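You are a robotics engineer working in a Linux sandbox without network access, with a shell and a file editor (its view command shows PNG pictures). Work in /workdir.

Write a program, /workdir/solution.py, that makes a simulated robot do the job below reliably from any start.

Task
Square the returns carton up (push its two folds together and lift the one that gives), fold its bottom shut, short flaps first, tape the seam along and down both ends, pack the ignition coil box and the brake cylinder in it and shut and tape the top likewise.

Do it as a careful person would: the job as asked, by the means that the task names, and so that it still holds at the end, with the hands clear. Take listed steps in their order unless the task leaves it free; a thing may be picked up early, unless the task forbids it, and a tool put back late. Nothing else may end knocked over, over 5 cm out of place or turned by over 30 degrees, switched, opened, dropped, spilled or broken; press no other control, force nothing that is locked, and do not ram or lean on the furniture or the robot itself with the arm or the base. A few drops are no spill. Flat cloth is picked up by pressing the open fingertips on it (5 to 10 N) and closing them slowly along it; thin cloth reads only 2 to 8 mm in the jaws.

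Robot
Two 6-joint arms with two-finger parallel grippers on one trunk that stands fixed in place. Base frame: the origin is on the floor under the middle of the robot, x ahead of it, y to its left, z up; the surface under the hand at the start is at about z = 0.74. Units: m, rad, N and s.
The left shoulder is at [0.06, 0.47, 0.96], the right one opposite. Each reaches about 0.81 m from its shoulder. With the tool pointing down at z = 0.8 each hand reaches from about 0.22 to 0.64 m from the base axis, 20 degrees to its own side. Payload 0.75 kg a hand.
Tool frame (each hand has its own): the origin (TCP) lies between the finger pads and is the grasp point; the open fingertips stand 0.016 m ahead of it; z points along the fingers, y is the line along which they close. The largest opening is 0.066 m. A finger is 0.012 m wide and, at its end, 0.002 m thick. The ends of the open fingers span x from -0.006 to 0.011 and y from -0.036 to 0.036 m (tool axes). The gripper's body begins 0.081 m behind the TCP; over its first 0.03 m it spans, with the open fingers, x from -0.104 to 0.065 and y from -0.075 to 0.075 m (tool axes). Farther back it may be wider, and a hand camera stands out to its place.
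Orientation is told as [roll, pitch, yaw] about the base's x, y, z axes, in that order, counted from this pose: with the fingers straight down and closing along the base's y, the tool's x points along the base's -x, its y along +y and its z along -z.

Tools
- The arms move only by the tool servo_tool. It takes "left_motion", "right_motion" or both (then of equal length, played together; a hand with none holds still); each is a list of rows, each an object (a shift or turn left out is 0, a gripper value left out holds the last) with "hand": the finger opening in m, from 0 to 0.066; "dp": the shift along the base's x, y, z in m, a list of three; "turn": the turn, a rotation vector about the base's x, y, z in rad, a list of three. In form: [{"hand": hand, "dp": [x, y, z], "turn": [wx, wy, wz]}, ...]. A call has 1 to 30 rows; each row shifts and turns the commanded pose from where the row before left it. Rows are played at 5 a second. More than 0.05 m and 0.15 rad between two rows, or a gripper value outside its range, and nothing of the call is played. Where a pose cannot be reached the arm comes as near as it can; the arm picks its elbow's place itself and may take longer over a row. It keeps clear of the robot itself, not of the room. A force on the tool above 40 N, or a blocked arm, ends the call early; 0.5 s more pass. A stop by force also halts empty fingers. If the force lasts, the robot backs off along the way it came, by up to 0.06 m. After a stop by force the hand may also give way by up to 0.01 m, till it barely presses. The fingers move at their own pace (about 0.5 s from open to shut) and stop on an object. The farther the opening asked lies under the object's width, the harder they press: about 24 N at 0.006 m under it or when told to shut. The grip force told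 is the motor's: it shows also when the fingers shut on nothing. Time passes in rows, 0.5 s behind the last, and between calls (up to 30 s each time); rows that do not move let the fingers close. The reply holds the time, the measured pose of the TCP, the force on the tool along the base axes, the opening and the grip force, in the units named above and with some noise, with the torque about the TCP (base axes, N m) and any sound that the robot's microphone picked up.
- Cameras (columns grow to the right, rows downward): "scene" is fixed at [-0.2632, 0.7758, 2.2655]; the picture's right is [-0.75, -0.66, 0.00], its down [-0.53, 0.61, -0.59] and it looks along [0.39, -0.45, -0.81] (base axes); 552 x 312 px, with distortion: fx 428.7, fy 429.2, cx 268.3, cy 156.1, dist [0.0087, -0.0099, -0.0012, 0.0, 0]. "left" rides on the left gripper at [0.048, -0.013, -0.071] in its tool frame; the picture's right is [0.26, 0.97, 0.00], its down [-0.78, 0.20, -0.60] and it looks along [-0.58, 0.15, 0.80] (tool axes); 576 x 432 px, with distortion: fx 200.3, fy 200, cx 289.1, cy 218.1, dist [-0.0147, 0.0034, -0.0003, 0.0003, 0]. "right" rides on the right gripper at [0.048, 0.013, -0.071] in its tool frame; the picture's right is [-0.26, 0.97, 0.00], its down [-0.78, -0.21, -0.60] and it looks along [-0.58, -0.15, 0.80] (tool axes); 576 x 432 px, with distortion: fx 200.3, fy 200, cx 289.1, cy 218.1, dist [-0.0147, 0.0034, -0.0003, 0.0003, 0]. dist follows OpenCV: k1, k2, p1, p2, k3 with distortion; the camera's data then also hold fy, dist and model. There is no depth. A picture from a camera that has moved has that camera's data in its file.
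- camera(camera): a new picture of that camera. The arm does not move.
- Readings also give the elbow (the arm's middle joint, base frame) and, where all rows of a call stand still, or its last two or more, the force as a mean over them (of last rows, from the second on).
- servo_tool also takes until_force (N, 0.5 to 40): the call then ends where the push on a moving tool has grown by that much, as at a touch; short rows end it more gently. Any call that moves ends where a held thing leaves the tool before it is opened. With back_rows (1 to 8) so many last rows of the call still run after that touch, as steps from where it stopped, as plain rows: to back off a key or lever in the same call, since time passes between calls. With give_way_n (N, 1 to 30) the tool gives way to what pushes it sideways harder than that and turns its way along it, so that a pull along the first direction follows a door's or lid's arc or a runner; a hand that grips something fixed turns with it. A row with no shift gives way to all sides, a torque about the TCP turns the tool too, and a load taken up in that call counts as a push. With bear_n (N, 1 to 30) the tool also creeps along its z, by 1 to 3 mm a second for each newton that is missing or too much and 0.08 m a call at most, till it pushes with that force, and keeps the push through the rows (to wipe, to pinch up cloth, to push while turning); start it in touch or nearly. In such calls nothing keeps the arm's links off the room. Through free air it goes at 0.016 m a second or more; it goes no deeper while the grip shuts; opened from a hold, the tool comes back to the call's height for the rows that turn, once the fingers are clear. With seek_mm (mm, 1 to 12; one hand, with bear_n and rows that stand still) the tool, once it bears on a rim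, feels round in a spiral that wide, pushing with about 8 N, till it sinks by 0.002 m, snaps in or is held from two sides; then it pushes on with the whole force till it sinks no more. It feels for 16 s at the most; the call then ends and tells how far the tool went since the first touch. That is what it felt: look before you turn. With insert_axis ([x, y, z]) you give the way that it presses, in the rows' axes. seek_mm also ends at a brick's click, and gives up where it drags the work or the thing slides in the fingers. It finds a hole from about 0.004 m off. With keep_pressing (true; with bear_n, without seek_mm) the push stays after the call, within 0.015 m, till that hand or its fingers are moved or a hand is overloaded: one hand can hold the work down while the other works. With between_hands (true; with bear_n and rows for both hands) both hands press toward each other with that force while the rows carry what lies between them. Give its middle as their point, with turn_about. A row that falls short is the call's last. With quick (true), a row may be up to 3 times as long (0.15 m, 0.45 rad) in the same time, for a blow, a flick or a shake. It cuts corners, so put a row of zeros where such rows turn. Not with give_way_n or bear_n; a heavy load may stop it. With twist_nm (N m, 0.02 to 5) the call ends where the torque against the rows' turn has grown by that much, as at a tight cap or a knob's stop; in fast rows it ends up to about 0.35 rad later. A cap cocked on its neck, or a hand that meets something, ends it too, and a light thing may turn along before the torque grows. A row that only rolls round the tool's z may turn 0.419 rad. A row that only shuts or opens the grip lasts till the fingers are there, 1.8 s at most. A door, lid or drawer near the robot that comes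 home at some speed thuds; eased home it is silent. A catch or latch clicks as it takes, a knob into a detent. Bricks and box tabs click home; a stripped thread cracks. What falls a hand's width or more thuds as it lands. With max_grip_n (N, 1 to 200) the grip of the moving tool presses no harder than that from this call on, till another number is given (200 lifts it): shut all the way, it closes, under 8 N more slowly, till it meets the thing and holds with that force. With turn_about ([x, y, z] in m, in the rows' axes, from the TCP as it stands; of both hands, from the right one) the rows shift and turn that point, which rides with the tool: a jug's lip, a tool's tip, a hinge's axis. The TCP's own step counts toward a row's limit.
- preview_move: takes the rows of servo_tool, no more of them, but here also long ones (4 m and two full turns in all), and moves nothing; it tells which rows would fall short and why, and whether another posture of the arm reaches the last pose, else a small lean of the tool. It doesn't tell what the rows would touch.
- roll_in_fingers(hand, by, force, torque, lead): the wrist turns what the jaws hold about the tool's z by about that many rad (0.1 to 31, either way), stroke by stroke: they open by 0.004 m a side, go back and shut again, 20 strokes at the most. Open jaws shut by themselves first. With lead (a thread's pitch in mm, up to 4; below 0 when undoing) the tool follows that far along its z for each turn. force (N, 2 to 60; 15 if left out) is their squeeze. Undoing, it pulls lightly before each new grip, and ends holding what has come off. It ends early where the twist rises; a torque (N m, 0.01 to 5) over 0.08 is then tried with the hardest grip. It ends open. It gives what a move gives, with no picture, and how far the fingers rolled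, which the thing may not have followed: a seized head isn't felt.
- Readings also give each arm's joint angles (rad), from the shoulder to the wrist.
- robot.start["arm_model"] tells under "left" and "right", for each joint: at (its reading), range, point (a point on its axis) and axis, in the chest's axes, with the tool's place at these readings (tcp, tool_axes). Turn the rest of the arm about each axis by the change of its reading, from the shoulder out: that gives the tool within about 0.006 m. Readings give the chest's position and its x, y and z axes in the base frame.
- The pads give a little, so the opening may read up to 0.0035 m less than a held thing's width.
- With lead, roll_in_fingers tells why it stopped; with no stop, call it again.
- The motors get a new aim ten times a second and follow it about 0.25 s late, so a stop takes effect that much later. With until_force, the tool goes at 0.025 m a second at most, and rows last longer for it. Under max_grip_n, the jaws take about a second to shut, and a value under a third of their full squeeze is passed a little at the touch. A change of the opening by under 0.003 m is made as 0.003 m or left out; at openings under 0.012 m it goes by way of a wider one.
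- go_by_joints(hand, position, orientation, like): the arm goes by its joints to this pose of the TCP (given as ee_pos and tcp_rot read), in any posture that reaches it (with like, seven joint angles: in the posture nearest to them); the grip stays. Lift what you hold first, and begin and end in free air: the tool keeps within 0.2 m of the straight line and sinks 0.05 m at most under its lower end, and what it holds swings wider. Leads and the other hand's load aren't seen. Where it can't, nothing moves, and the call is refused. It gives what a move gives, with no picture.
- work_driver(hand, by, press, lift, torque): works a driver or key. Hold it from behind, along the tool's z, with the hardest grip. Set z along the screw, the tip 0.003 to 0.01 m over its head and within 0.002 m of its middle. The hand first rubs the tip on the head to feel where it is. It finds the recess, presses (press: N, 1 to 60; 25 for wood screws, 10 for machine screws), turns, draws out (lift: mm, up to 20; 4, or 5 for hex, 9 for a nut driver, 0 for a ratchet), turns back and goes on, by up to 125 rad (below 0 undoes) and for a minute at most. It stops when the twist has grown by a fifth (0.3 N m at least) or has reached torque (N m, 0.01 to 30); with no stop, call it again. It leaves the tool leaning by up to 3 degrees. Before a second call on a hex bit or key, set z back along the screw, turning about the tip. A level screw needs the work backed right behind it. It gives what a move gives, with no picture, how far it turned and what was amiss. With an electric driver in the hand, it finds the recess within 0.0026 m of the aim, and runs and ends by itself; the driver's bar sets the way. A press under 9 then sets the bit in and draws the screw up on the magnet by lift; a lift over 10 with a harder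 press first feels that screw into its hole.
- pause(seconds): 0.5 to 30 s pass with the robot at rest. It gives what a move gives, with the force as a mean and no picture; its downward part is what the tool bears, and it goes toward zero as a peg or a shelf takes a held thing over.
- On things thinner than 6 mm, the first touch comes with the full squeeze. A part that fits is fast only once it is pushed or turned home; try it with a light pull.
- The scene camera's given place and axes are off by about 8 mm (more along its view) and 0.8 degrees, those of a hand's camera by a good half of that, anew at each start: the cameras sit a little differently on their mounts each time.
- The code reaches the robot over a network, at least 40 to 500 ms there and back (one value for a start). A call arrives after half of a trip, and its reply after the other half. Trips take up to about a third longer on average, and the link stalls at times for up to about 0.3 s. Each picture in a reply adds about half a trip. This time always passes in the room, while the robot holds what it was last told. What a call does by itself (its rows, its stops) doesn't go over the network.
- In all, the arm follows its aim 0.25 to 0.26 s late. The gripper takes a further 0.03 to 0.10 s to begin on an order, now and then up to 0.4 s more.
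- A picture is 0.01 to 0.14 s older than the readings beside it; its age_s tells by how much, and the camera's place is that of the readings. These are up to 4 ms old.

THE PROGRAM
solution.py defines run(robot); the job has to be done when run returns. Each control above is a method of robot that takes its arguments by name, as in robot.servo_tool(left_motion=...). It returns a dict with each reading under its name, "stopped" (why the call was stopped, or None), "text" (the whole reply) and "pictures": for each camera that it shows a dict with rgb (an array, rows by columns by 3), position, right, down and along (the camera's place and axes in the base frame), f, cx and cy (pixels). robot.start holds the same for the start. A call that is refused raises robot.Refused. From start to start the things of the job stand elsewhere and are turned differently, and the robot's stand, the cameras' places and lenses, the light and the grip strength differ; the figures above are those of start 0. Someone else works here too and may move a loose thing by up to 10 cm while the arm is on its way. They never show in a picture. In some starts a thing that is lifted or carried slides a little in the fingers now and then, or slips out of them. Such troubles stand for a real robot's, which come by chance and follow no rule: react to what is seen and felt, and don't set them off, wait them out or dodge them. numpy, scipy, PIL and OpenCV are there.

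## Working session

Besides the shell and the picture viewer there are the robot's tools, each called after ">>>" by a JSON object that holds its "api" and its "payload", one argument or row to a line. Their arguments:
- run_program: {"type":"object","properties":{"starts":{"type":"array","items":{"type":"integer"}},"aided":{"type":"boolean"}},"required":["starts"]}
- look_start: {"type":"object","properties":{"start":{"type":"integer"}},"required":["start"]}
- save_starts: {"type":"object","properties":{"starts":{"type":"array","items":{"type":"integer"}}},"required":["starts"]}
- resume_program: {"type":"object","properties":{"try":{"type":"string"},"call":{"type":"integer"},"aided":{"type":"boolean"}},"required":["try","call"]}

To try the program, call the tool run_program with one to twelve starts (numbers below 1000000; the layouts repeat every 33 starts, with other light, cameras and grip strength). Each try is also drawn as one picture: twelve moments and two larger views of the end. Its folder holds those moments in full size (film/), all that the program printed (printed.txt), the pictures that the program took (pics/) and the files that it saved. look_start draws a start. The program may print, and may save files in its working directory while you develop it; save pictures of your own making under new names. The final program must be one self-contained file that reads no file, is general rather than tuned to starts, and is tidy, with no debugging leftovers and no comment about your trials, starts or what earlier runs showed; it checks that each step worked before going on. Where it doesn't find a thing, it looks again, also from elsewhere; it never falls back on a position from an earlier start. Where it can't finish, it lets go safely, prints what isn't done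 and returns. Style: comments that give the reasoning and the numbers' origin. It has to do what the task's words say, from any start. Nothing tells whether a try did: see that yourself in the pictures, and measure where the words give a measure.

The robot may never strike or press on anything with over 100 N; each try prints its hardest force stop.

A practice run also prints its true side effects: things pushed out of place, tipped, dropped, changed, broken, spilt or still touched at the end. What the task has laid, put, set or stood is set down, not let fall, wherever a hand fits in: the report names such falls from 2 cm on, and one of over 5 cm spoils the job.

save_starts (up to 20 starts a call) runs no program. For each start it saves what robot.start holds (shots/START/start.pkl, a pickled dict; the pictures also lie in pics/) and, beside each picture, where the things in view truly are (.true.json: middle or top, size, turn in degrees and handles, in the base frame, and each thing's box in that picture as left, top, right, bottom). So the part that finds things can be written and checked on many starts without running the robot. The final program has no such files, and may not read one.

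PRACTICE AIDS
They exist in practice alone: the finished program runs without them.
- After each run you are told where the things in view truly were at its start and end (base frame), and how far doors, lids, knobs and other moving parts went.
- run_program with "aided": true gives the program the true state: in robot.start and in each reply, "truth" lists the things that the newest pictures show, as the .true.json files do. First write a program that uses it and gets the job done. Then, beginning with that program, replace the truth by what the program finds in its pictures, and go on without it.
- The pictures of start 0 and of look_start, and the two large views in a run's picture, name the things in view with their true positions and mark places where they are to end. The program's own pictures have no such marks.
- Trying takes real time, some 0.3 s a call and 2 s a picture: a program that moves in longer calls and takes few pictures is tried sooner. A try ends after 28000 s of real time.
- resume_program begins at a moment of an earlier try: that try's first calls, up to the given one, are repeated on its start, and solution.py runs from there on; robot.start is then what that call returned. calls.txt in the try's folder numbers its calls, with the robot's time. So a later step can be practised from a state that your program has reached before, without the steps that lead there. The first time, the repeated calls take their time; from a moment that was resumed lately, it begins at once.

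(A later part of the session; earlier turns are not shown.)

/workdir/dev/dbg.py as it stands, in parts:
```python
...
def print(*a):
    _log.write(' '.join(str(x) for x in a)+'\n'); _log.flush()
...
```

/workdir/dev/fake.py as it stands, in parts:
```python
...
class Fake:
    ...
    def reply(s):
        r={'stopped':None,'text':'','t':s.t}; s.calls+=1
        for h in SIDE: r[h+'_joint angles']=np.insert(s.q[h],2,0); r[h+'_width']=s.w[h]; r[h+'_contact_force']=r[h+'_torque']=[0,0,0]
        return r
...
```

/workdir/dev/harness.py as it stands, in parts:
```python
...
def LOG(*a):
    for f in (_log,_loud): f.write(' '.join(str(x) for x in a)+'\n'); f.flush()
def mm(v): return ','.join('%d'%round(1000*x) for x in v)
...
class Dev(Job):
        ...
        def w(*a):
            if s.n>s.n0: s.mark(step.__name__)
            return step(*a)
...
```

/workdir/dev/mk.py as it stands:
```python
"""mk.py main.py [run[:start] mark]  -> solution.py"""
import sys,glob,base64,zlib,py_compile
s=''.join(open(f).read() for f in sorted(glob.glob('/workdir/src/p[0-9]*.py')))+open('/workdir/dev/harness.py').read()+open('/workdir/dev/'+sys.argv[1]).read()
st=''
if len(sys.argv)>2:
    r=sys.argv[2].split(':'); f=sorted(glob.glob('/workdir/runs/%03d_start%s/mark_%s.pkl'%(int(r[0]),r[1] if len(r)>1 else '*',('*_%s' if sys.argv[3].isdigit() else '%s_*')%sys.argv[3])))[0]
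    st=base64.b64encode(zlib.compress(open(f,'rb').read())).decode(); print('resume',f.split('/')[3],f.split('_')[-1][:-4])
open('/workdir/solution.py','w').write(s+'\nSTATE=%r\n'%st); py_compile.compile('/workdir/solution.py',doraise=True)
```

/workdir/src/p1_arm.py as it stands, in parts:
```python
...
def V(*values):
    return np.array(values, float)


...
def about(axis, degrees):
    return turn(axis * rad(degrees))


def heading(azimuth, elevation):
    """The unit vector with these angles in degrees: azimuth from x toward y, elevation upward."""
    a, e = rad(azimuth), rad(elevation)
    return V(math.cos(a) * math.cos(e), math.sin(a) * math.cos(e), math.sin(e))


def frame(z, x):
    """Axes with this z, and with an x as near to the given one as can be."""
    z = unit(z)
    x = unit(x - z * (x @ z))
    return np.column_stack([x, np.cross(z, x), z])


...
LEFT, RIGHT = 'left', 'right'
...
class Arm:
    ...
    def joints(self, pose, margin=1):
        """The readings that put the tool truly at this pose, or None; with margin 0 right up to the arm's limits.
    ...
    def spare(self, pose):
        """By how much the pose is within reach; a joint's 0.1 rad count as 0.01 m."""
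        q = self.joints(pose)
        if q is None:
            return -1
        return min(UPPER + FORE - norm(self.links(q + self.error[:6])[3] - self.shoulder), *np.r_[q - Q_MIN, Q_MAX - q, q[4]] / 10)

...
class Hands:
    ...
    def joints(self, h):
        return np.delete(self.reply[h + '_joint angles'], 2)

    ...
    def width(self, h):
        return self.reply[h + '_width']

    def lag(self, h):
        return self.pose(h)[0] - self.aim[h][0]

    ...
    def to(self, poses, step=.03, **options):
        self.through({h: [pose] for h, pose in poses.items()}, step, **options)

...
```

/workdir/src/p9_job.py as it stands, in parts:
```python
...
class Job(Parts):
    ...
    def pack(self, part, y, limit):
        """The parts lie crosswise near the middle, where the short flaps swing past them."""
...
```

>>> {"api": "run_program", "payload": {
  "starts": [5,0,21],
  "aided": true
}}

```text
start 5: the program ran to its end; ended at 115 s after 67 calls; force stops 0; side effects: none; picture: runs/099_start5/film.png
truly, at the start (base frame, m): returns carton middle [0.324, -0.128, 0.742], turned -95.0 degrees; ignition coil box middle [0.553, 0.152, 0.767], turned -76.0 degrees; returns carton inside top [0.28, -0.124, 0.828], turned -95.0 degrees; brake cylinder middle [0.297, 0.09, 0.763], turned -83.0 degrees; returns carton left wall middle [0.327, -0.093, 0.749], turned to 2.0 degrees (shut 90.0, open 0.0); returns carton front top flap middle [0.418, -0.136, 0.742], turned to 0.0 degrees (shut 90.0, open 0.0); returns carton back top flap middle [0.403, -0.306, 0.752], turned to 0.0 degrees (shut 90.0, open 0.0); returns carton left top flap middle [0.417, -0.101, 0.749], turned to 0.0 degrees (shut 90.0, open 0.0); returns carton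 back wall middle [0.309, -0.297, 0.752], turned to 178.0 degrees (shut 90.0, open 0.0); returns carton left bottom flap middle [0.238, -0.085, 0.749], turned to 0.0 degrees (shut 90.0, open 0.0); returns carton right top flap middle [0.396, -0.34, 0.745], turned to -0.0 degrees (shut 90.0, open 0.0); returns carton right wall middle [0.306, -0.333, 0.745], turned to 2.0 degrees (shut 90.0, open 0.0); returns carton front bottom flap middle [0.231, -0.12, 0.742], turned to 0.0 degrees (shut 90.0, open 0.0); returns carton back bottom flap middle [0.216, -0.289, 0.752], turned to 0.0 degrees (shut 90.0, open 0.0); returns carton right bottom flap middle [0.217, -0.324, 0.745], turned to -0.0 degrees (shut 90.0, open 0.0); carton leaflet middle [0.695, -0.247, 0.873], turned -90.0 degrees
truly, at the end (base frame, m): returns carton middle [0.324, -0.128, 0.742], turned -95.0 degrees; ignition coil box middle [0.553, 0.152, 0.767], turned -76.0 degrees; returns carton inside top [0.28, -0.124, 0.828], turned -95.0 degrees; brake cylinder middle [0.297, 0.09, 0.763], turned -83.0 degrees; returns carton right top flap middle [0.396, -0.34, 0.745], turned to -0.0 degrees (shut 90.0, open 0.0); returns carton right wall middle [0.306, -0.333, 0.745], turned to 2.0 degrees (shut 90.0, open 0.0); returns carton back top flap middle [0.403, -0.306, 0.752], turned to 0.0 degrees (shut 90.0, open 0.0); returns carton back wall middle [0.309, -0.297, 0.752], turned to 178.0 degrees (shut 90.0, open 0.0); returns carton right bottom flap middle [0.217, -0.324, 0.745], turned to -0.0 degrees (shut 90.0, open 0.0); returns carton back bottom flap middle [0.216, -0.289, 0.752], turned to 0.0 degrees (shut 90.0, open 0.0); returns carton left top flap middle [0.417, -0.101, 0.749],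 turned to 0.0 degrees (shut 90.0, open 0.0)
truly, parts that move: returns carton left wall turns from 90 (shut) to 0 (open) degrees: 2 at the start, 2 to 2 on the way, 2 at the end; returns carton front top flap turns from 90 (shut) to 0 (open) degrees: 0 at the start, 0 to 0 on the way, 0 at the end; returns carton back top flap turns from 90 (shut) to 0 (open) degrees: 0 at the start, 0 to 0 on the way, 0 at the end; returns carton left top flap turns from 90 (shut) to 0 (open) degrees: 0 at the start, 0 to 0 on the way, 0 at the end; returns carton back wall turns from 90 (shut) to 0 (open) degrees: 178 at the start, 178 to 178 on the way, 178 at the end; returns carton left bottom flap turns from 90 (shut) to 0 (open) degrees: 0 at the start, 0 to 0 on the way, 0 at the end; returns carton right top flap turns from 90 (shut) to 0 (open) degrees: -0 at the start, -0 to -0 on the way, -0 at the end; returns carton right wall turns from 90 (shut) to 0 (open) degrees: 2 at the start, 2 to 2 on the way, 2 at the end

start 0: the program ran to its end; ended at 111 s after 67 calls; force stops 0; side effects: none; picture: runs/099_start0/film.png
truly, at the start (base frame, m): returns carton middle [0.352, -0.065, 0.742], turned -90.0 degrees; ignition coil box middle [0.461, 0.373, 0.767], turned -166.0 degrees; returns carton inside top [0.307, -0.065, 0.828], turned -90.0 degrees; brake cylinder middle [0.409, 0.245, 0.763], turned 80.0 degrees; returns carton left wall middle [0.352, -0.03, 0.749], turned to 2.0 degrees (shut 90.0, open 0.0); returns carton left bottom flap middle [0.262, -0.03, 0.749], turned to 0.0 degrees (shut 90.0, open 0.0); returns carton front bottom flap middle [0.258, -0.065, 0.742], turned to 0.0 degrees (shut 90.0, open 0.0);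 returns carton left top flap middle [0.442, -0.03, 0.749], turned to 0.0 degrees (shut 90.0, open 0.0); returns carton front top flap middle [0.446, -0.065, 0.742], turned to 0.0 degrees (shut 90.0, open 0.0); returns carton back wall middle [0.352, -0.235, 0.752], turned to 178.0 degrees (shut 90.0, open 0.0); returns carton back bottom flap middle [0.258, -0.235, 0.752], turned to 0.0 degrees (shut 90.0, open 0.0); returns carton back top flap middle [0.446, -0.235, 0.752], turned to 0.0 degrees (shut 90.0, open 0.0); carton leaflet middle [0.682, -0.15, 0.873], turned -90.0 degrees
truly, at the end (base frame, m): returns carton middle [0.352, -0.065, 0.742], turned -90.0 degrees; ignition coil box middle [0.461, 0.373, 0.767], turned -166.0 degrees; returns carton inside top [0.307, -0.065, 0.828], turned -90.0 degrees; brake cylinder middle [0.409, 0.245, 0.763], turned 80.0 degrees; returns carton left top flap middle [0.442, -0.03, 0.749], turned to 0.0 degrees (shut 90.0, open 0.0); returns carton back wall middle [0.352, -0.235, 0.752], turned to 178.0 degrees (shut 90.0, open 0.0); returns carton right bottom flap middle [0.262, -0.27, 0.745], turned to -0.0 degrees (shut 90.0, open 0.0); returns carton back bottom flap middle [0.258, -0.235, 0.752], turned to 0.0 degrees (shut 90.0, open 0.0); returns carton back top flap middle [0.446, -0.235, 0.752], turned to 0.0 degrees (shut 90.0, open 0.0); returns carton left wall middle [0.352, -0.03, 0.749], turned to 2.0 degrees (shut 90.0, open 0.0); returns carton front top flap middle [0.446, -0.065, 0.742], turned to 0.0 degrees (shut 90.0, open 0.0); returns carton left bottom flap middle [0.262, -0.03, 0.749], turned to 0.0 degrees (shut 90.0, open 0.0)
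truly, parts that move: returns carton left wall turns from 90 (shut) to 0 (open) degrees: 2 at the start, 2 to 2 on the way, 2 at the end; returns carton left bottom flap turns from 90 (shut) to 0 (open) degrees: 0 at the start, 0 to 0 on the way, 0 at the end; returns carton front bottom flap turns from 90 (shut) to 0 (open) degrees: 0 at the start, 0 to 0 on the way, 0 at the end; returns carton left top flap turns from 90 (shut) to 0 (open) degrees: 0 at the start, 0 to 0 on the way, 0 at the end; returns carton front top flap turns from 90 (shut) to 0 (open) degrees: 0 at the start, 0 to 0 on the way, 0 at the end; returns carton back wall turns from 90 (shut) to 0 (open) degrees: 178 at the start, 178 to 178 on the way, 178 at the end; returns carton back bottom flap turns from 90 (shut) to 0 (open) degrees: 0 at the start, 0 to 0 on the way, 0 at the end; returns carton back top flap turns from 90 (shut) to 0 (open) degrees: 0 at the start, 0 to 0 on the way, 0 at the end

start 21: the program ran to its end; ended at 138 s after 67 calls; force stops 0; side effects: none; picture: runs/099_start21/film.png
truly, at the start (base frame, m): returns carton middle [0.347, -0.184, 0.742], turned -66.0 degrees; ignition coil box middle [0.503, 0.188, 0.767], turned 6.0 degrees; returns carton inside top [0.307, -0.202, 0.828], turned -66.0 degrees; brake cylinder middle [0.459, 0.087, 0.763], turned 145.0 degrees; returns carton back wall middle [0.416, -0.34, 0.752], turned to 178.0 degrees (shut 90.0, open 0.0); returns carton back bottom flap middle [0.33, -0.377, 0.752], turned to 0.0 degrees (shut 90.0, open 0.0); returns carton back top flap middle [0.502, -0.302, 0.752], turned to 0.0 degrees (shut 90.0, open 0.0); returns carton front bottom flap middle [0.261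, -0.222, 0.742], turned to 0.0 degrees (shut 90.0, open 0.0); returns carton left wall middle [0.333, -0.152, 0.749], turned to 2.0 degrees (shut 90.0, open 0.0); returns carton left bottom flap middle [0.251, -0.188, 0.749], turned to 0.0 degrees (shut 90.0, open 0.0); returns carton left top flap middle [0.416, -0.116, 0.749], turned to 0.0 degrees (shut 90.0, open 0.0); returns carton front top flap middle [0.433, -0.146, 0.742], turned to 0.0 degrees (shut 90.0, open 0.0); carton leaflet middle [0.656, -0.17, 0.873], turned -83.0 degrees
truly, at the end (base frame, m): returns carton middle [0.347, -0.184, 0.742], turned -66.0 degrees; ignition coil box middle [0.503, 0.188, 0.767], turned 6.0 degrees; returns carton inside top [0.307, -0.202, 0.828], turned -66.0 degrees; brake cylinder middle [0.459, 0.087, 0.763], turned 145.0 degrees; returns carton back bottom flap middle [0.33, -0.377, 0.752], turned to 0.0 degrees (shut 90.0, open 0.0); returns carton back wall middle [0.416, -0.34, 0.752], turned to 178.0 degrees (shut 90.0, open 0.0); returns carton back top flap middle [0.502, -0.302, 0.752], turned to 0.0 degrees (shut 90.0, open 0.0); returns carton front bottom flap middle [0.261, -0.222, 0.742], turned to 0.0 degrees (shut 90.0, open 0.0); returns carton left bottom flap middle [0.251, -0.188, 0.749], turned to 0.0 degrees (shut 90.0, open 0.0); returns carton left wall middle [0.333, -0.152, 0.749], turned to 2.0 degrees (shut 90.0, open 0.0); returns carton left top flap middle [0.416, -0.116, 0.749], turned to 0.0 degrees (shut 90.0, open 0.0)
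truly, parts that move: returns carton back wall turns from 90 (shut) to 0 (open) degrees: 178 at the start, 178 to 178 on the way, 178 at the end; returns carton back bottom flap turns from 90 (shut) to 0 (open) degrees: 0 at the start, 0 to 0 on the way, 0 at the end; returns carton back top flap turns from 90 (shut) to 0 (open) degrees: 0 at the start, 0 to 0 on the way, 0 at the end; returns carton front bottom flap turns from 90 (shut) to 0 (open) degrees: 0 at the start, 0 to 0 on the way, 0 at the end; returns carton left wall turns from 90 (shut) to 0 (open) degrees: 2 at the start, 2 to 2 on the way, 2 at the end; returns carton left bottom flap turns from 90 (shut) to 0 (open) degrees: 0 at the start, 0 to 0 on the way, 0 at the end; returns carton left top flap turns from 90 (shut) to 0 (open) degrees: 0 at the start, 0 to 0 on the way, 0 at the end; returns carton front top flap turns from 90 (shut) to 0 (open) degrees: 0 at the start, 0 to 0 on the way, 0 at the end
```

```bash
cd /workdir/runs; cat 099_start*/log.txt
```

```text
el 12 step 0.001: 50[38|13] 40[43|15] 32[48|16] 26[53|15] 20[60|16] 15[70|17] 10[85|18] 6[110|16] 10[85|23] 15[70|21] 20[60|21] 26[53|19] 32[48|19] 40[43|17] 50[38|16]
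el 12 step 0.005: 50[38|13] 40[43|13] 32[48|15] 26[53|14] 20[60|16] 15[70|17] 10[85|17] 6[110|17] 10[85|21] 15[70|21] 20[60|20] 26[53|19] 32[48|8] 40[43|17] 50[38|17]
el 22 step 0.001: 50[37|13] 40[41|14] 32[46|14] 26[51|16] 20[59|16] 15[68|17] 10[83|17] 6[107|17] 10[83|21] 15[68|20] 20[59|20] 26[51|19] 32[46|18] 40[41|17] 50[37|15]
el 22 step 0.005: 50[37|12] 40[41|14] 32[46|14] 26[51|16] 20[59|16] 15[68|15] 10[83|17] 6[107|17] 10[83|20] 15[68|20] 20[59|20] 26[51|18] 32[46|17] 40[41|15] 50[37|15]
el 12 step 0.001: 50[38|12] 40[43|14] 32[48|14] 26[53|16] 20[60|16] 15[70|16] 10[85|16] 6[110|16] 10[85|21] 15[70|21] 20[60|20] 26[53|19] 32[48|18] 40[43|17] 50[38|15]
el 12 step 0.005: 50[38|12] 40[43|13] 32[48|14] 26[53|15] 20[60|16] 15[70|16] 10[85|16] 6[110|16] 10[85|20] 15[70|21] 20[60|19] 26[53|19] 32[48|18] 40[43|17] 50[38|16]
el 22 step 0.001: 50[37|12] 40[41|13] 32[46|14] 26[51|16] 20[59|15] 15[68|16] 10[83|17] 6[107|15] 10[83|20] 15[68|20] 20[59|19] 26[51|18] 32[46|17] 40[41|17] 50[37|16]
el 22 step 0.005: 50[37|12] 40[41|14] 32[46|13] 26[51|15] 20[59|16] 15[68|16] 10[83|18] 6[107|16] 10[83|19] 15[68|19] 20[59|19] 26[51|18] 32[46|17] 40[41|16] 50[37|15]
el 12 step 0.001: 50[38|12] 40[43|13] 32[48|13] 26[53|14] 20[60|15] 15[70|17] 10[85|16] 6[110|15] 10[85|20] 15[70|20] 20[60|20] 26[53|19] 32[48|17] 40[43|17] 50[38|15]
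el 12 step 0.005: 50[38|11] 40[43|13] 32[48|13] 26[53|14] 20[60|16] 15[70|15] 10[85|16] 6[110|16] 10[85|19] 15[70|20] 20[60|18] 26[53|18] 32[48|17] 40[43|16] 50[38|15]
el 22 step 0.001: 50[37|11] 40[41|13] 32[46|13] 26[51|15] 20[59|15] 15[68|16] 10[83|16] 6[107|15] 10[83|20] 15[68|20] 20[59|18] 26[51|18] 32[46|17] 40[41|15] 50[37|15]
el 22 step 0.005: 50[37|12] 40[41|12] 32[46|13] 26[51|15] 20[59|13] 15[68|14] 10[83|15] 6[107|15] 10[83|19] 15[68|18] 20[59|18] 26[51|17] 32[46|16] 40[41|16] 50[37|14]
```

```bash
cd /workdir; grep -B3 -A3 'NOTE #532' runs/098_start21/loud.txt | cut -c1-170; grep -B2 -A1 'NOTE #511\|NOTE #556\|NOTE #691\|NOTE #694\|NOTE #698' runs/098_start5/loud.txt | cut -c1-150; grep 'hardest' runs/098_start5/log.txt | cut -c1-250; ls runs/098_start5/film
```

```text
#529 pack>move_part L(647,190,771) e1,-1,-1 F-2,1,2 w31 i(503,188,767)y6 b(650,189,763)y-176
#530 pack>move_part L(647,190,771) e1,-1,-1 F-1,1,3 w31 i(503,188,767)y6 b(650,189,763)y-176
#531 pack>move_part L(632,203,853) e0,4,-7 F15,-7,-7 w31 i(503,188,767)y6 b(634,202,842)y-176
  NOTE #532 ['stopped in row 4 (left hand): the force on the tool passed its limit at 40 N'] w 31,0
#532 set_down>travel L(622,204,898) e0,0,0 F4,-2,1 w31 i(503,188,767)y6 b(624,204,887)y-176
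!! TROUBLE pack a move was cut short (stopped in row 4 (left hand): the force on the tool passed its limit at 40 N (the readings are from after the stop); the commanded p
#533 retreat>retreat L(622,204,898) e0,0,1 F2,0,-4 w31 i(503,188,767)y6 b(624,205,888)y-176
#509 pack>move_part L(656,242,773) e1,-2,1 F-10,3,2 w31 i(553,152,767)y-76 b(659,237,763)y-3
#510 pack>move_part L(639,252,851) e-3,0,-8 F17,-6,-6 w31 i(553,152,767)y-76 b(643,247,842)y-3
  NOTE #511 ['stopped in row 4 (left hand): the force on the tool passed its limit at 40 N'] w 31,0
#511 set_down>travel L(632,260,893) e0,0,0 F3,-2,0 w31 i(553,152,767)y-76 b(635,255,882)y-3
--
#554 pack>move_part L(653,239,772) e1,-1,0 F-13,4,1 w31 i(553,152,767)y-76 b(658,234,763)y-3
#555 pack>move_part L(638,251,853) e-2,2,-6 F17,-5,-6 w31 i(553,152,767)y-76 b(643,246,844)y-3
  NOTE #556 ['stopped in row 4 (left hand): the force on the tool passed its limit at 40 N'] w 31,0
#556 set_down>travel L(629,259,890) e0,0,0 F4,-1,-1 w31 i(553,152,767)y-76 b(633,254,882)y-3
--
#689 pack>move_part L(654,180,775) e2,-2,3 F-14,6,3 w30 i(553,152,767)y-76 b(660,172,763)y4
#690 pack>move_part L(654,180,774) e1,-1,2 F-13,5,4 w30 i(553,152,767)y-76 b(660,172,763)y4
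  NOTE #691 ['stopped in row 5 (left hand): the force on the tool passed its limit at 40 N'] w 30,0
#691 pack>move_part L(637,189,775) e0,0,0 F-15,5,-1 w30 i(553,152,767)y-76 b(643,182,763)y4
--
#692 retreat>retreat L(640,188,779) e3,-1,4 F-2,0,-5 w30 i(553,152,767)y-76 b(646,181,768)y4
#693 retreat>retreat R(350,-422,1090) e0,0,1 F0,0,-4 w0 i(553,152,767)y-76 b(646,181,768)y4
  NOTE #694 ['stopped in row 7 (left hand): the force on the tool passed its limit at 40 N'] w 30,0
#694 retreat>retreat L(632,191,795) e0,0,0 F6,-2,-1 w30 i(553,152,767)y-76 b(638,185,784)y4
--
#696 retreat>retreat R(350,-421,1224) e0,0,4 F-5,-1,-6 w0 i(553,152,767)y-76 b(636,186,815)y4
#697 park>travel R(350,-420,1092) e0,0,2 F6,1,4 w0 i(553,152,767)y-76 b(636,186,816)y4
  NOTE #698 ['stopped in row 2 (left hand): the force on the tool passed its limit at 40 N'] w 30,0
#698 set_down>travel L(630,193,828) e0,0,0 F-16,6,-3 w30 i(553,152,767)y-76 b(635,186,815)y4
00_0s.png
01_46s.png
02_92s.png
03_156s.png
04_219s.png
05_348s.png
06_483s.png
07_711s.png
08_833s.png
09_1029s.png
10_1204s.png
11_1452s.png
```

View /workdir/runs/098_start5/film.png

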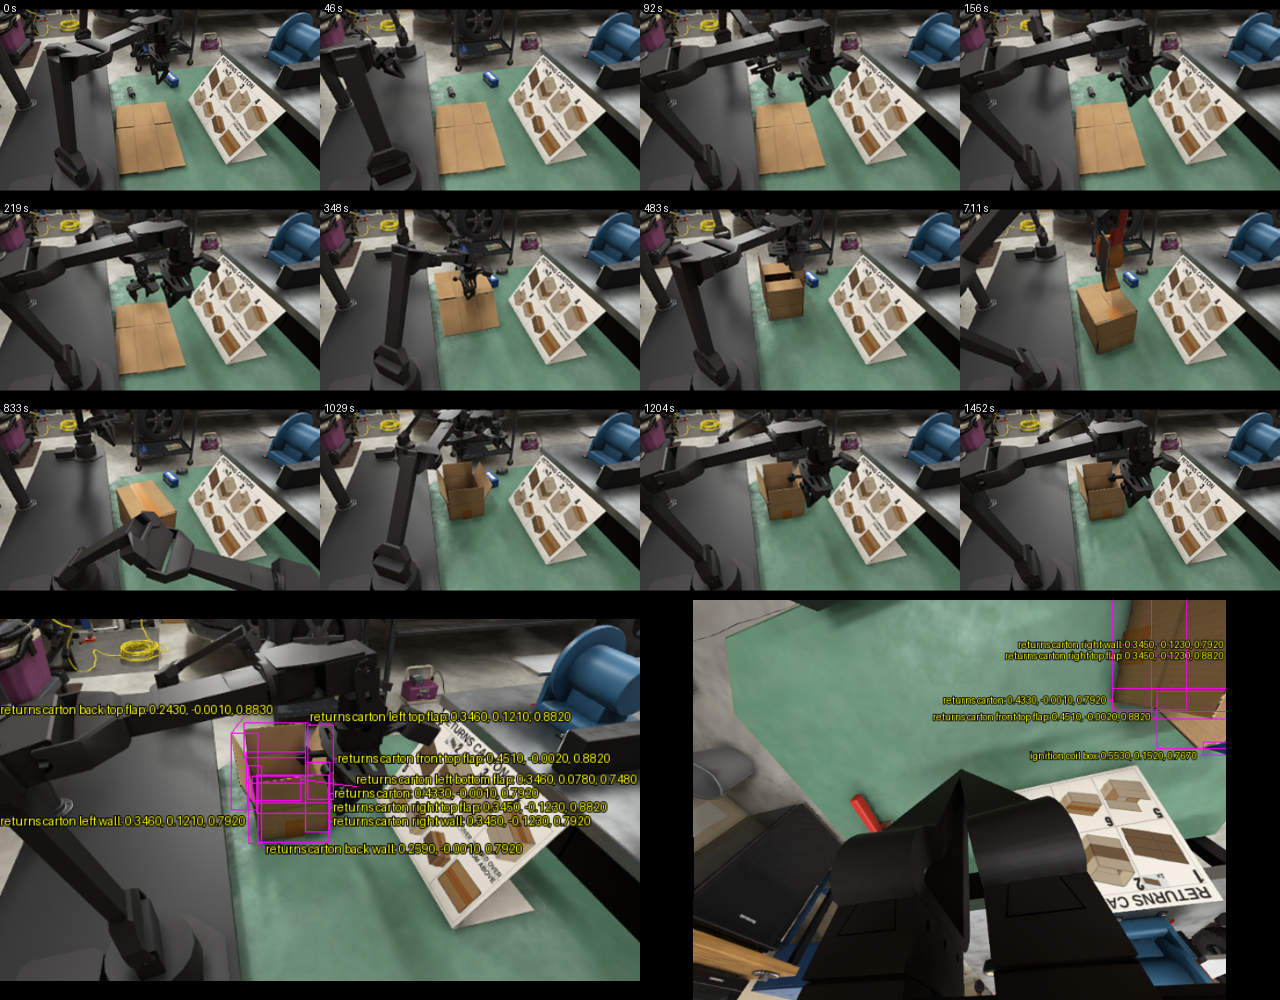

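```bash
cd /workdir/dev; cat > lifts.py <<'E'
import re,glob,sys,numpy as np
rows=[]
for f in sorted(glob.glob('../runs/09[2-9]_start*/loud.txt')+glob.glob('../runs/1*_start*/loud.txt')):
    L=open(f).read().split('\n')
    for i,l in enumerate(L):
        m=re.match(r'#\d+ \w+>move_part L\((\S+)\) e(\S+) F(\S+) w(3[0-4]|29) ',l)
        if m and i+1<len(L) and 'move_part' not in L[i+1]:
            p=np.array(eval(m[1])); e=eval(m[2]); r=np.hypot(p[0]-60,p[1]-470)
            n=L[i+1]; rows.append((round(r),p[2],e[2],f.split('/')[2].replace('_start',':'),'STOP' if 'force on' in n else ''))
rows.sort(); print(' '.join('%d/%d/%d%s'%(r[0],r[1],r[2],'[%s %s]'%r[3:] if r[0]>560 or r[4] else '') for r in rows))
E
python3 lifts.py; grep -h 'set_down>travel L.*w3[0-4]' ../runs/09[78]_start*/loud.txt | awk '{print $3,$4,$5}' | awk -F'[(,) ]' '$4>940' | head -30 | tr '\n' ';'
```

```text
277/861/-1 285/861/-1 297/862/-1 304/772/-1 308/861/-2 330/859/-3 334/771/-2 336/856/-3 336/859/-4 337/772/-1 344/773/0 344/861/-2 345/860/-3 345/860/-3 354/861/-2 356/860/-3 360/860/-3 367/859/-3 374/860/-3 379/861/-2 381/861/-2 394/858/-5 395/855/-4 396/856/-3 398/855/-4 410/858/-5 412/855/-4 416/861/-2 424/860/-3 426/856/-5 427/855/-4 427/856/-5 428/854/-5 429/860/-3 430/854/-3 430/857/-3 436/859/-4 447/859/-4 452/860/-1 453/856/-3 454/859/-3 456/860/-3 457/858/-4 457/861/-2 458/860/-2 458/861/-2 464/855/-4 471/858/-4 473/860/-2 478/859/-3 483/861/-2 485/857/-5 486/857/-5 491/858/-4 491/860/-2 492/857/-5 492/860/-2 493/861/-1 496/861/-1 497/857/-5 497/861/-1 498/863/0 509/856/-6 527/859/-4 530/861/0 532/855/-7 539/855/-4 563/835/-6[097:16 ] 566/855/-7[096:2 ] 589/856/-6[096:30 ] 598/857/-5[098:26 ] 599/856/-4[098:16 ] 618/852/-8[098:5 STOP] 618/853/-6[098:5 STOP] 619/851/-8[098:5 STOP] 619/852/-8[097:5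 ] 621/853/-6[098:21 ] 631/853/-7[098:21 STOP] 635/848/-6[096:2 ] 642/775/0[098:5 STOP] 661/774/2[098:5 STOP]
L(331,-33,991) e1,1,-2 F-6,12,-7;L(364,-8,997) e1,-2,3 F3,-6,1;L(330,-36,992) e-1,1,-1 F-7,13,-8;L(328,-37,993) e-1,-1,-1 F-7,14,-8;L(352,-35,991) e-2,-1,-3 F-8,10,-7;L(353,-35,994) e-2,0,1 F-7,11,-6;L(326,-42,991) e-2,-3,-2 F-7,13,-6;L(324,-38,994) e-1,-1,0 F-8,14,-7;L(351,-38,990) e-2,0,-4 F2,-5,-6;L(325,-13,993) e-1,-3,-1 F-7,12,-6;L(330,-40,993) e-2,-1,0 F-5,9,-4;L(327,-39,990) e-1,-1,-4 F2,-6,0;L(326,-9,993) e-1,-2,-1 F-6,11,-7;L(354,22,992) e1,0,-2 F-9,12,-7;L(332,-5,991) e1,0,-2 F-7,11,-7;L(357,-11,996) e0,-3,3 F-8,12,-7;L(359,-5,993) e1,0,-1 F-9,10,-6;L(331,-34,996) e1,-4,3 F2,-1,0;L(331,-5,995) e0,0,1 F-7,10,-7;L(323,21,994) e-1,-1,0 F-5,10,-7;L(350,-7,990) e-3,-2,-4 F-8,11,-6;L(570,157,950) e0,0,0 F-12,9,-7;L(327,-8,990) e-1,-2,-4 F-7,11,-6;
```

```bash
cd /workdir/dev; cat > x2.py <<'E'
def main(s):
    global LOG
    L=LOG; LOG=lambda *a:None; arm=s.arm[LEFT]
    def exp(part,way):
        R0=s.aim[LEFT][1]; az=-18; out=heading(az,0); side=np.cross(Z,out)
        Rv=frame(-Z,R0[:,0])
        def pose(r,z,tilt): return V(*(arm.shoulder+r*out)[:2],z),about(side,-tilt)@Rv
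        s.to({LEFT:pose(.52,.84,15)},.008,free=True)
        for tilt in (0,25):
            for r in (.54,.57,.59,.61,.63,.65,.68):
                o='tilt %d r %.2f:'%(tilt,r)
                if min(arm.spare(pose(r,z,tilt)) for z in (.83,.92))<.004: continue
                for step in (.008,.035):
                    try:
                        s.to({LEFT:pose(r,.83,tilt)},.01,free=True); s.to({LEFT:pose(r,.92,tilt)},step)
                        o+=' lag %s F%s dq%s'%(mm(s.lag(LEFT)),np.round(s.reply['left_contact_force']),mm(s.joints(LEFT)-s.q[LEFT]))
                    except Trouble as e: o+=' STOP %s %s'%(str(e)[22:45],mm(s.pose(LEFT)[0]))
                L(o,'w%.0f'%(1000*s.width(LEFT)))
        raise SystemExit
    s.set_down=exp; s.pack(s.brake,-.04,.056)
E
python3 mk.py x2.py 98:5 440
```

```text
resume 098_start5 440
```

>>> {"api": "resume_program", "payload": {
  "try": "098_start5",
  "call": 440,
  "aided": true
}}

```text
start 5: the program ran to its end; ended at 1129 s after 59 calls; force stops 0; side effects: returns cylinder is still touched; picture: runs/100_start5/film.png
truly, at the start (base frame, m): returns carton middle [0.324, -0.128, 0.742], turned -95.0 degrees; ignition coil box middle [0.553, 0.152, 0.767], turned -76.0 degrees; returns carton inside top [0.28, -0.124, 0.828], turned -95.0 degrees; brake cylinder middle [0.297, 0.09, 0.763], turned -83.0 degrees; returns carton left wall middle [0.327, -0.093, 0.749], turned to 2.0 degrees (shut 90.0, open 0.0); returns carton front top flap middle [0.418, -0.136, 0.742], turned to 0.0 degrees (shut 90.0, open 0.0); returns carton back top flap middle [0.403, -0.306, 0.752], turned to 0.0 degrees (shut 90.0, open 0.0); returns carton left top flap middle [0.417, -0.101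, 0.749], turned to 0.0 degrees (shut 90.0, open 0.0); returns carton back wall middle [0.309, -0.297, 0.752], turned to 178.0 degrees (shut 90.0, open 0.0); returns carton left bottom flap middle [0.238, -0.085, 0.749], turned to 0.0 degrees (shut 90.0, open 0.0); returns carton right top flap middle [0.396, -0.34, 0.745], turned to -0.0 degrees (shut 90.0, open 0.0); returns carton right wall middle [0.306, -0.333, 0.745], turned to 2.0 degrees (shut 90.0, open 0.0); returns carton front bottom flap middle [0.231, -0.12, 0.742], turned to 0.0 degrees (shut 90.0, open 0.0); returns carton back bottom flap middle [0.216, -0.289, 0.752], turned to 0.0 degrees (shut 90.0, open 0.0); returns carton right bottom flap middle [0.217, -0.324, 0.745], turned to -0.0 degrees (shut 90.0, open 0.0); carton leaflet middle [0.695, -0.247, 0.873], turned -90.0 degrees
truly, at the end (base frame, m): returns carton middle [0.433, -0.001, 0.792], turned -90.0 degrees; ignition coil box middle [0.553, 0.152, 0.767], turned -76.0 degrees; brake cylinder middle [0.681, 0.265, 0.869], turned 1.0 degrees; returns carton front top flap middle [0.451, -0.002, 0.882], turned to -25.0 degrees (shut 90.0, open 0.0); returns carton left top flap middle [0.346, 0.121, 0.882], turned to 0.0 degrees (shut 90.0, open 0.0); returns carton right top flap middle [0.345, -0.123, 0.882], turned to -0.0 degrees (shut 90.0, open 0.0); returns carton left wall middle [0.346, 0.121, 0.792], turned to 89.9 degrees (shut 90.0, open 0.0); returns carton left bottom flap middle [0.346, 0.078, 0.748], turned to 93.3 degrees (shut 90.0, open 0.0); returns carton right wall middle [0.345, -0.123, 0.792], turned to 89.9 degrees (shut 90.0, open 0.0)
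truly, parts that move: returns carton left wall turns from 90 (shut) to 0 (open) degrees: 2 at the start, 2 to 135 on the way, 89.9 at the end; returns carton front top flap turns from 90 (shut) to 0 (open) degrees: 0 at the start, -45.9 to 2 on the way, -25 at the end; returns carton back top flap turns from 90 (shut) to 0 (open) degrees: 0 at the start, -39.5 to 2 on the way, -21 at the end; returns carton left top flap turns from 90 (shut) to 0 (open) degrees: 0 at the start, 0 to 0 on the way, 0 at the end; returns carton back wall turns from 90 (shut) to 0 (open) degrees: 178 at the start, 45 to 178 on the way, 90.1 at the end; returns carton left bottom flap turns from 90 (shut) to 0 (open) degrees: 0 at the start, 0 to 159.7 on the way, 93.3 at the end; returns carton right top flap turns from 90 (shut) to 0 (open) degrees: -0 at the start, -0 to -0 on the way, -0 at the end; returns carton right wall turns from 90 (shut) to 0 (open) degrees: 2 at the start, 2 to 135 on the way, 89.9 at the end
```

```bash
cd /workdir/runs; cat 100_start*/log.txt
```

```text
tilt 0 r 0.54: lag 1,0,-1 F[ 2. -1. -8.] dq0,9,-12,1,8,-1 lag 2,-1,-1 F[ 3. -1. -8.] dq0,8,-12,1,1,1 w31
tilt 0 r 0.57: lag 1,0,1 F[-16.   5.  -5.] dq0,10,-25,-1,12,1 lag 2,0,0 F[-16.   5.  -5.] dq0,-2,1,-1,-9,1 w31
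tilt 25 r 0.54: lag 1,2,-3 F[ 2.  0. -8.] dq-4,4,3,2,-6,-2 lag 2,2,-2 F[ 2. -1. -8.] dq-4,4,3,2,-13,-4 w31
tilt 25 r 0.57: lag 0,0,-3 F[ 2. -0. -9.] dq0,7,-4,0,3,-1 lag 2,-1,-3 F[ 2. -1. -8.] dq0,14,-13,-2,3,1 w31
tilt 25 r 0.59: lag 1,0,-4 F[ 2. -1. -9.] dq0,8,1,-4,-8,4 lag 1,1,-3 F[ 2. -0. -8.] dq0,8,-3,-6,-1,4 w31
tilt 25 r 0.61: lag 1,0,-4 F[ 2. -0. -8.] dq0,6,2,-4,-12,4 lag 0,-1,-3 F[ 2. -2. -8.] dq0,3,4,5,-10,-3 w31
tilt 25 r 0.63: lag 1,-1,-3 F[ 3. -2. -7.] dq-1,12,-12,5,3,-2 lag 3,1,-3 F[ 2. -1. -7.] dq-1,15,-19,-6,7,4 w31
tilt 25 r 0.65: lag 2,0,1 F[10. -4. -5.] dq-1,14,-30,0,18,2 lag -1,2,-38 F[ 29. -10. -14.] dq-1,66,-14,-4,4,4 w30
```

```bash
cd /workdir/runs; grep -n 'find tape\|^- \|still there\|TROUBLE' 098_start16/log.txt | sed -n '/return_gun/,$p' | cut -c1-120 | head -24; grep -B4 -A2 'NOTE #511' 098_start16/loud.txt | cut -c1-190; grep -B3 -A3 'NOTE #558\|NOTE #954' 098_start16/loud.txt | cut -c1-190; echo; grep -B6 'NOTE #644' 098_start18/loud.txt | cut -c1-170; grep -A8 'NOTE #644' 098_start18/log.txt | cut -c1-150
```

```text
103:- return_gun #509 t1046
105:!! TROUBLE return_gun a move was cut short (stopped in row 7 (right hand): the held thing left the tool; the command
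106:- return_gun #517 t1064
107:  find tape gun [  0.6153  -0.8106 -75.4569] 0.0
108:  find tape gun [ 0.481  -0.4542 87.1765] 0.0
109:  find tape gun [ 0.2813 -0.522  51.2076] 0.44
110:  find tape gun [ 0.226  -0.4641 17.8727] 0.44
111:  find tape gun [ 0.2135 -0.434   3.1271] 0.11
112:  find tape gun [ 0.2124 -0.4288  1.023 ] 0.21
113:  find tape gun [ 0.2762 -0.5203 47.8106] 0.3
114:  find tape gun [ 0.3025 -0.5288 60.318 ] 0.19
115:  find tape gun [   0.4158   -0.2901 -135.0021] 0.41
116:  find tape gun [   0.3954   -0.276  -125.0381] 0.88
118:!! TROUBLE return_gun a move was cut short (stopped in row 17 (right hand): the force on the tool passed its limit a
119:- return_gun #564 t1165
120:  find tape gun [   0.3959   -0.2764 -125.2522] 0.87
121:  find tape gun [   0.4198   -0.2898 -136.9514] 0.87
123:!! TROUBLE return_gun a move was cut short (stopped in row 3 (right hand): the force on the tool passed its limit at
124:- return_gun #580 t1197
125:  find tape gun [   0.3575   -0.2659 -108.1031] 0.89
126:  find tape gun [   0.4043   -0.2802 -129.1538] 0.86
128:!! TROUBLE return_gun a move was cut short (stopped in row 3 (right hand): the force on the tool passed its limit at
129:- return_gun #596 t1229
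130:  find tape gun [   0.3578   -0.2661 -108.1284] 0.88
#508 tape_seam>lift_left L(243,-160,947) e-1,-1,3 F-2,13,5 w0 c(328,-208,876) y5.4 W90.6 b:l98,r98,f91,b90 t:l0,f-1,b2
#509 tape_seam>lift_left L(244,-146,1006) e0,-1,1 F2,-7,-2 w0 c(328,-207,876) y5.2 W90.6 b:l98,r98,f91,b90 t:l0,f-1,b2
- return_gun #509 t1046
#510 park>travel L(353,418,1090) e3,-2,0 F5,-2,3 w0 r(339,-328,876) W90.6 b:r98,f91,b90 t:
  NOTE #511 ['heard: thud', 'stopped in row 7 (right hand): the held thing left the tool'] w 0,0
#511 put_gun_back>hang_gun R(361,-532,1187) e0,0,0 F0,1,-1 w0 p146.2 s-59.5 tip 210,127,-409 w0.0 roller -1,-300,-190 th175
!! TROUBLE return_gun a move was cut short (stopped in row 7 (right hand): the held thing left the tool; the commanded pose is now the measured one)
#554 look>travel R(340,-380,956) e0,3,0 F6,2,1 w0 c(323,-156,876) y14.8 W90.7 b:l97,r98,f91,b90 t:r0,f-1,b1
#556 look>travel R(318,-483,912) e1,-1,-1 F0,0,3 w0 c(323,-156,876) y14.8 W90.7 b:l97,f91,b90 t:r0,f-1,b1
  find tape gun [   0.3954   -0.276  -125.0381] 0.88
  NOTE #558 ['stopped in row 17 (right hand): the force on the tool passed its limit at 50 N'] w 0,50
#558 take_gun>travel R(407,-312,906) e0,0,0 F3,1,0 w50 c(326,-153,876) y14.7 W90.7 b:l97,f91,b90 t:l0,r0,f0,b1
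!! TROUBLE return_gun a move was cut short (stopped in row 17 (right hand): the force on the tool passed its limit at 50 N (the readings are from after the stop); the commanded pose is now t
#559 retreat>retreat L(348,421,1094) e1,0,3 F-2,0,-3 w0 c(326,-153,876) y14.7 W90.7 b:l97,f91,b90 t:l0,r0,f0,b1
--
#951 take_gun>settle R(411,-386,782) e3,-1,5 F-1,-3,28 w50 c(322,-208,792) y9.0 W90.6 b:l90,r90,b90 t:l95,r96,f91,b53
#952 take_gun>settle R(411,-385,782) e3,-1,5 F-4,-6,31 w50 c(322,-208,792) y9.2 W90.6 b:l90,r90,b90 t:l95,r97,f91,b53
#953 take_gun>settle R(411,-385,782) e3,-1,5 F-6,-7,36 w50 c(322,-208,792) y9.2 W90.6 b:l90,r90,b90 t:l97,r100,f91,b53
  NOTE #954 ['stopped in row 1 (right hand): the force on the tool passed its limit at 40 N'] w 0,50
#954 take_gun>settle R(411,-386,782) e0,0,0 F1,2,6 w50 c(322,-208,792) y9.2 W90.6 b:l90,r90,b90 t:l99,r104,f91,b53
!! TROUBLE ready_gun a move was cut short (stopped in row 1 (right hand): the force on the tool passed its limit at 40 N (the readings are from after the stop); the commanded pose is now the
#955 retreat>retreat L(349,422,1089) e0,0,1 F-1,0,-4 w0 c(322,-208,792) y9.2 W90.6 b:l90,r90,b90 t:l98,r102,f91,b53

#638 ready_gun>take_gun R(592,-543,824) e0,1,2 F1,0,4 w50 r(370,-301,792) W87.7 b:f90 t:r95,f53
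  still there tape gun 0.79 3214
#640 ready_gun>take_gun R(591,-544,782) e-1,0,0 F1,0,3 w50 b:f90 t:r95,f53
#641 ready_gun>take_gun R(592,-545,777) e0,-1,0 F1,0,2 w50 b:f90 t:r95,f53
#642 ready_gun>take_gun R(592,-545,777) e0,-1,0 F-2,0,5 w22 b:f90 t:r95,f53
#643 ready_gun>take_gun R(590,-543,889) e-2,1,-8 F2,0,-8 w22 p-35.9 s-0.1 tip 18,0,1 w22.0 roller 388,-398,-73 th84
  NOTE #644 ['stopped in row 5 (right hand): the held thing left the tool'] w 0,0
  NOTE #644 ['stopped in row 5 (right hand): the held thing left the tool'] w 0,0
!! TROUBLE ready_gun a move was cut short (stopped in row 5 (right hand): the held thing left the tool; the commanded pose is now the measured one)
- ready_gun #650 t1438
  find tape gun [ 0.5523 -0.6627 38.692 ] 0.87
  still there tape gun 0.8 3408
  see_grasp [36.3 -3.5 -4.7  0.2] 0.72
   gun   p34.9 s0.3 tip 7,-1,10 w21.7 roller -1,-74,117 th72
- lay_strip #684 t1503
  see_carton 0.84 140 [76, 113, 113]
```

View /workdir/runs/098_start16/film.png

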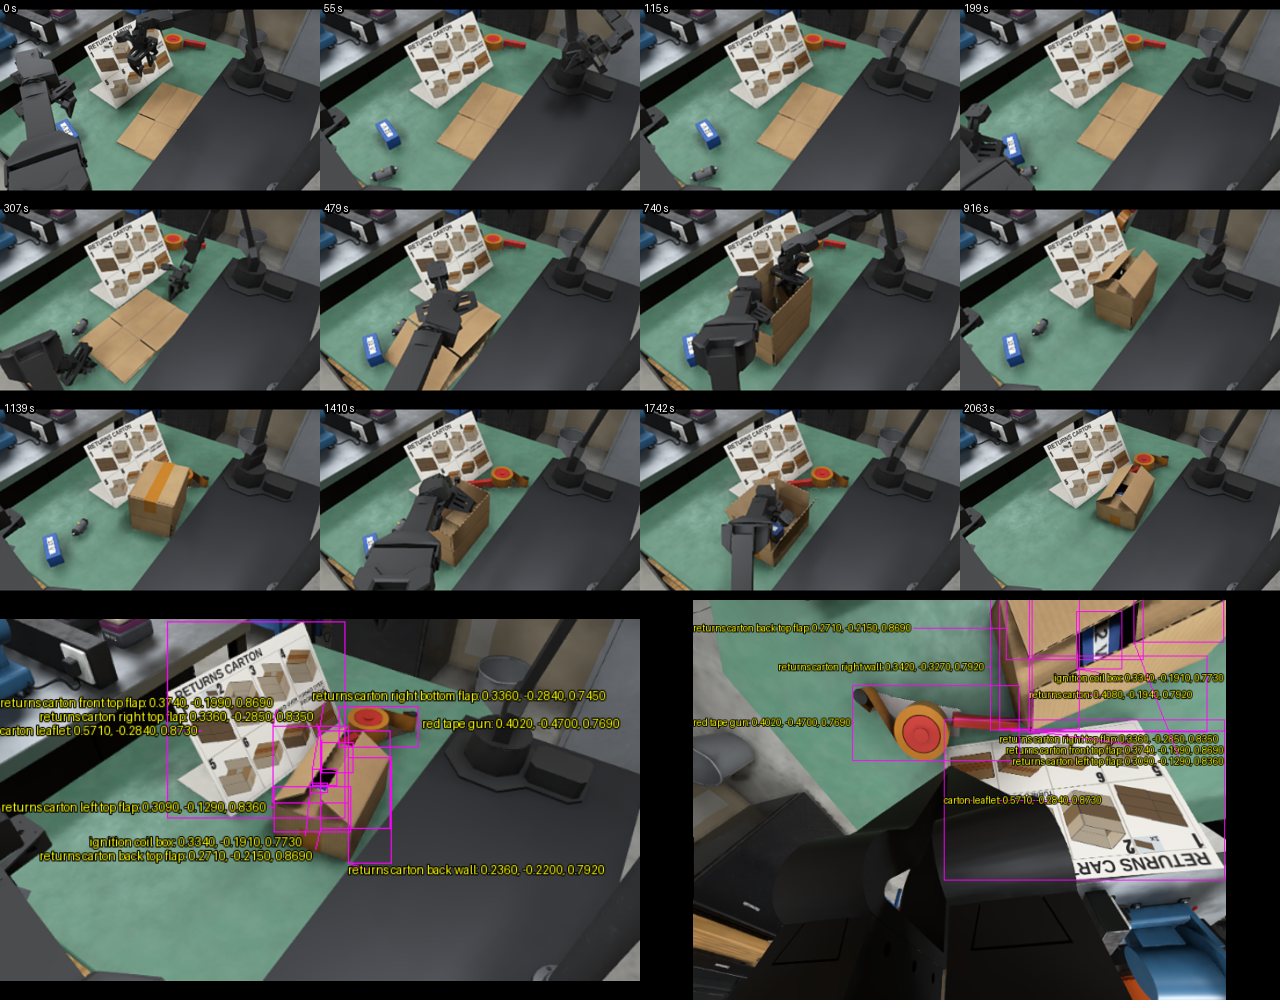

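```bash
cd /workdir/runs; grep -B8 'TROUBLE pack the brake cylinder is not' 098_start21/loud.txt | cut -c1-150; grep 'plan brake\|find brake' 098_start21/log.txt | cut -c1-200; grep -B3 'NOTE #538' 098_start21/loud.txt | cut -c1-150; echo; grep -B5 'NOTE #629' 098_start5/loud.txt | cut -c1-150;  grep 'plan brake\|find brake' 098_start5/log.txt | tail -9 | cut -c1-200; grep -n 'BRAKE_CYLINDER =' -A4 ../src/p3_things.py; grep -h '>move_part L.*w\(4[6-9]\|5[0-2]\) ' 098_start2[0246]/loud.txt | awk '{print $3,$4,$5}' | awk -F'[(,) ]' '$4>840' | tr '\n' ';'
```

```text
#493 move_part>settle L(620,245,858) e0,0,-3 F4,-2,2 w50 i(503,188,767)y6 b(635,247,763)y180
#494 move_part>settle L(620,246,857) e0,2,-4 F6,-3,1 w50 i(503,188,767)y6 b(635,247,763)y180
#495 pack>move_part L(630,245,776) e-3,0,0 F-12,4,3 w50 i(503,188,767)y6 b(649,192,763)y-176
#496 pack>move_part L(633,244,776) e1,0,3 F0,0,1 w50 i(503,188,767)y6 b(649,192,763)y-176
#497 pack>move_part L(633,245,770) e0,0,-2 F-6,2,2 w1 i(503,188,767)y6 b(649,192,763)y-176
#498 pack>move_part L(633,245,771) e0,0,-2 F-5,2,2 w1 i(503,188,767)y6 b(649,192,763)y-176
#499 pack>move_part L(633,245,771) e0,0,-2 F2,0,0 w50 i(503,188,767)y6 b(649,192,763)y-176
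#500 pack>move_part L(618,245,867) e-2,0,6 F13,-5,-2 w50 i(503,188,767)y6 b(649,192,763)y-176
!! TROUBLE pack the brake cylinder is not between the fingers
  find brake cylinder [  0.4592   0.0844 -35.7981] 0.81
  plan brake cylinder [  0.4592   0.0844 -35.7981] (array([0.64, 0.24, 0.  ]), np.float64(0.0057), array([ 0.26,  0.17, -0.95]), [np.float64(0.061), np.float64(0.02)])
  find brake cylinder [ 0.6366  0.2443 -0.8809] 0.81
  find brake cylinder [ 0.637   0.2448 -0.1511] 0.8
  plan brake cylinder [ 0.637   0.2448 -0.1511] (array([ 0.3559, -0.037 , -2.5641]), np.float64(0.001), array([ 0.26,  0.  , -0.97]), [np.float64(0.039), np.float64(0.029)])
  find brake cylinder [0.6498 0.1889 4.4246] 0.86
  plan brake cylinder [0.6498 0.1889 4.4246] (array([ 0.3557, -0.0361, -2.6826]), np.float64(0.0008), array([ 0.26, -0.17, -0.95]), [np.float64(0.029), np.float64(0.036)])
  find brake cylinder [ 0.6621  0.2359 69.376 ] 0.72
  plan brake cylinder [ 0.6621  0.2359 69.376 ] (array([ 0.3296, -0.0353, -2.4641]), np.float64(0.0043), array([ 0.  , -0.34, -0.94]), [np.float64(0.039), np.float64(0.051)])
#535 retreat>retreat R(348,-422,1225) e-2,0,3 F-5,0,-7 w0 i(503,188,767)y6 b(625,204,889)y-176
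#536 park>travel R(352,-420,1090) e2,0,0 F7,1,4 w0 i(503,188,767)y6 b(625,204,890)y-176
#537 set_down>travel L(633,197,866) e1,-1,6 F18,-8,-4 w30 i(503,188,767)y6 b(636,196,856)y-176
  NOTE #538 ['stopped in row 6 (left hand): the held thing left the tool'] w 12,0

#624 move_part>settle L(649,199,857) e1,1,0 F-12,4,1 w50 i(553,152,767)y-76 b(668,176,763)y1
#625 pack>move_part L(663,182,775) e1,0,0 F-15,6,2 w50 i(553,152,767)y-76 b(668,176,763)y1
#626 pack>move_part L(662,181,774) e0,-1,2 F-11,5,3 w50 i(553,152,767)y-76 b(668,176,763)y1
#627 pack>move_part L(663,182,769) e1,0,-3 F-1,1,3 w37 i(553,152,767)y-76 b(669,172,763)y3
#628 pack>move_part L(663,182,769) e1,0,-3 F-1,0,4 w37 i(553,152,767)y-76 b(669,172,763)y3
  NOTE #629 ['stopped in row 4 (left hand): the held thing left the tool'] w 0,0
  plan brake cylinder [ 0.6568  0.2375 -2.6823] (array([ 0.3597, -0.0394, -0.3101]), np.float64(0.0012), array([ 0.26, -0.17, -0.95]), [np.float64(0.035), np.float64(0.028)])
  find brake cylinder [ 0.6555  0.2346 -2.4917] 0.8
  plan brake cylinder [ 0.6555  0.2346 -2.4917] (array([ 0.3594, -0.039 , -0.1048]), np.float64(0.0012), array([ 0.26, -0.17, -0.95]), [np.float64(0.035), np.float64(0.028)])
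  find brake cylinder [0.6662 0.1774 1.0999] 0.83
  plan brake cylinder [0.6662 0.1774 1.0999] (array([ 0.3598, -0.0396, -0.2984]), np.float64(-0.0015), array([ 0.26, -0.33, -0.91]), [np.float64(0.025), np.float64(0.059)])
  find brake cylinder [0.662  0.1774 4.3641] 0.81
  plan brake cylinder [0.662  0.1774 4.3641] (array([ 0.3597, -0.0395, -0.2381]), np.float64(-0.0015), array([ 0.26, -0.33, -0.91]), [np.float64(0.03), np.float64(0.059)])
  find brake cylinder [0.6571 0.1767 3.2658] 0.82
  plan brake cylinder [0.6571 0.1767 3.2658] (array([ 0.3596, -0.0397, -0.2152]), np.float64(-0.0015), array([ 0.26, -0.33, -0.91]), [np.float64(0.032), np.float64(0.059)])
111:BRAKE_CYLINDER = [(np.vstack([cylinder((-x, 0, .019), (x, 0, .019), r) for x, r in ((.029, .0165), (.038, .011))]), grey),
112-                  (cylinder((-.046, 0, .019), (.046, 0, .019), .005), grey),
113-                  (corners(block((-.02, -.019, 0), (.02, .019, .005))), grey),
114-                  (cylinder((0, 0, .035), (0, 0, .046), .005), None)]  # barrel, pins, foot and brass nipple
115-
L(492,188,871) e0,-1,-3 F1,0,-9;L(521,340,871) e-1,0,-3 F2,0,-8;L(623,244,864) e0,-1,-7 F3,-2,-8;L(333,407,871) e0,-1,-3 F1,0,-9;L(385,266,871) e-1,2,-3 F2,-1,-9;L(483,221,872) e2,0,-2 F3,-1,-8;
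```

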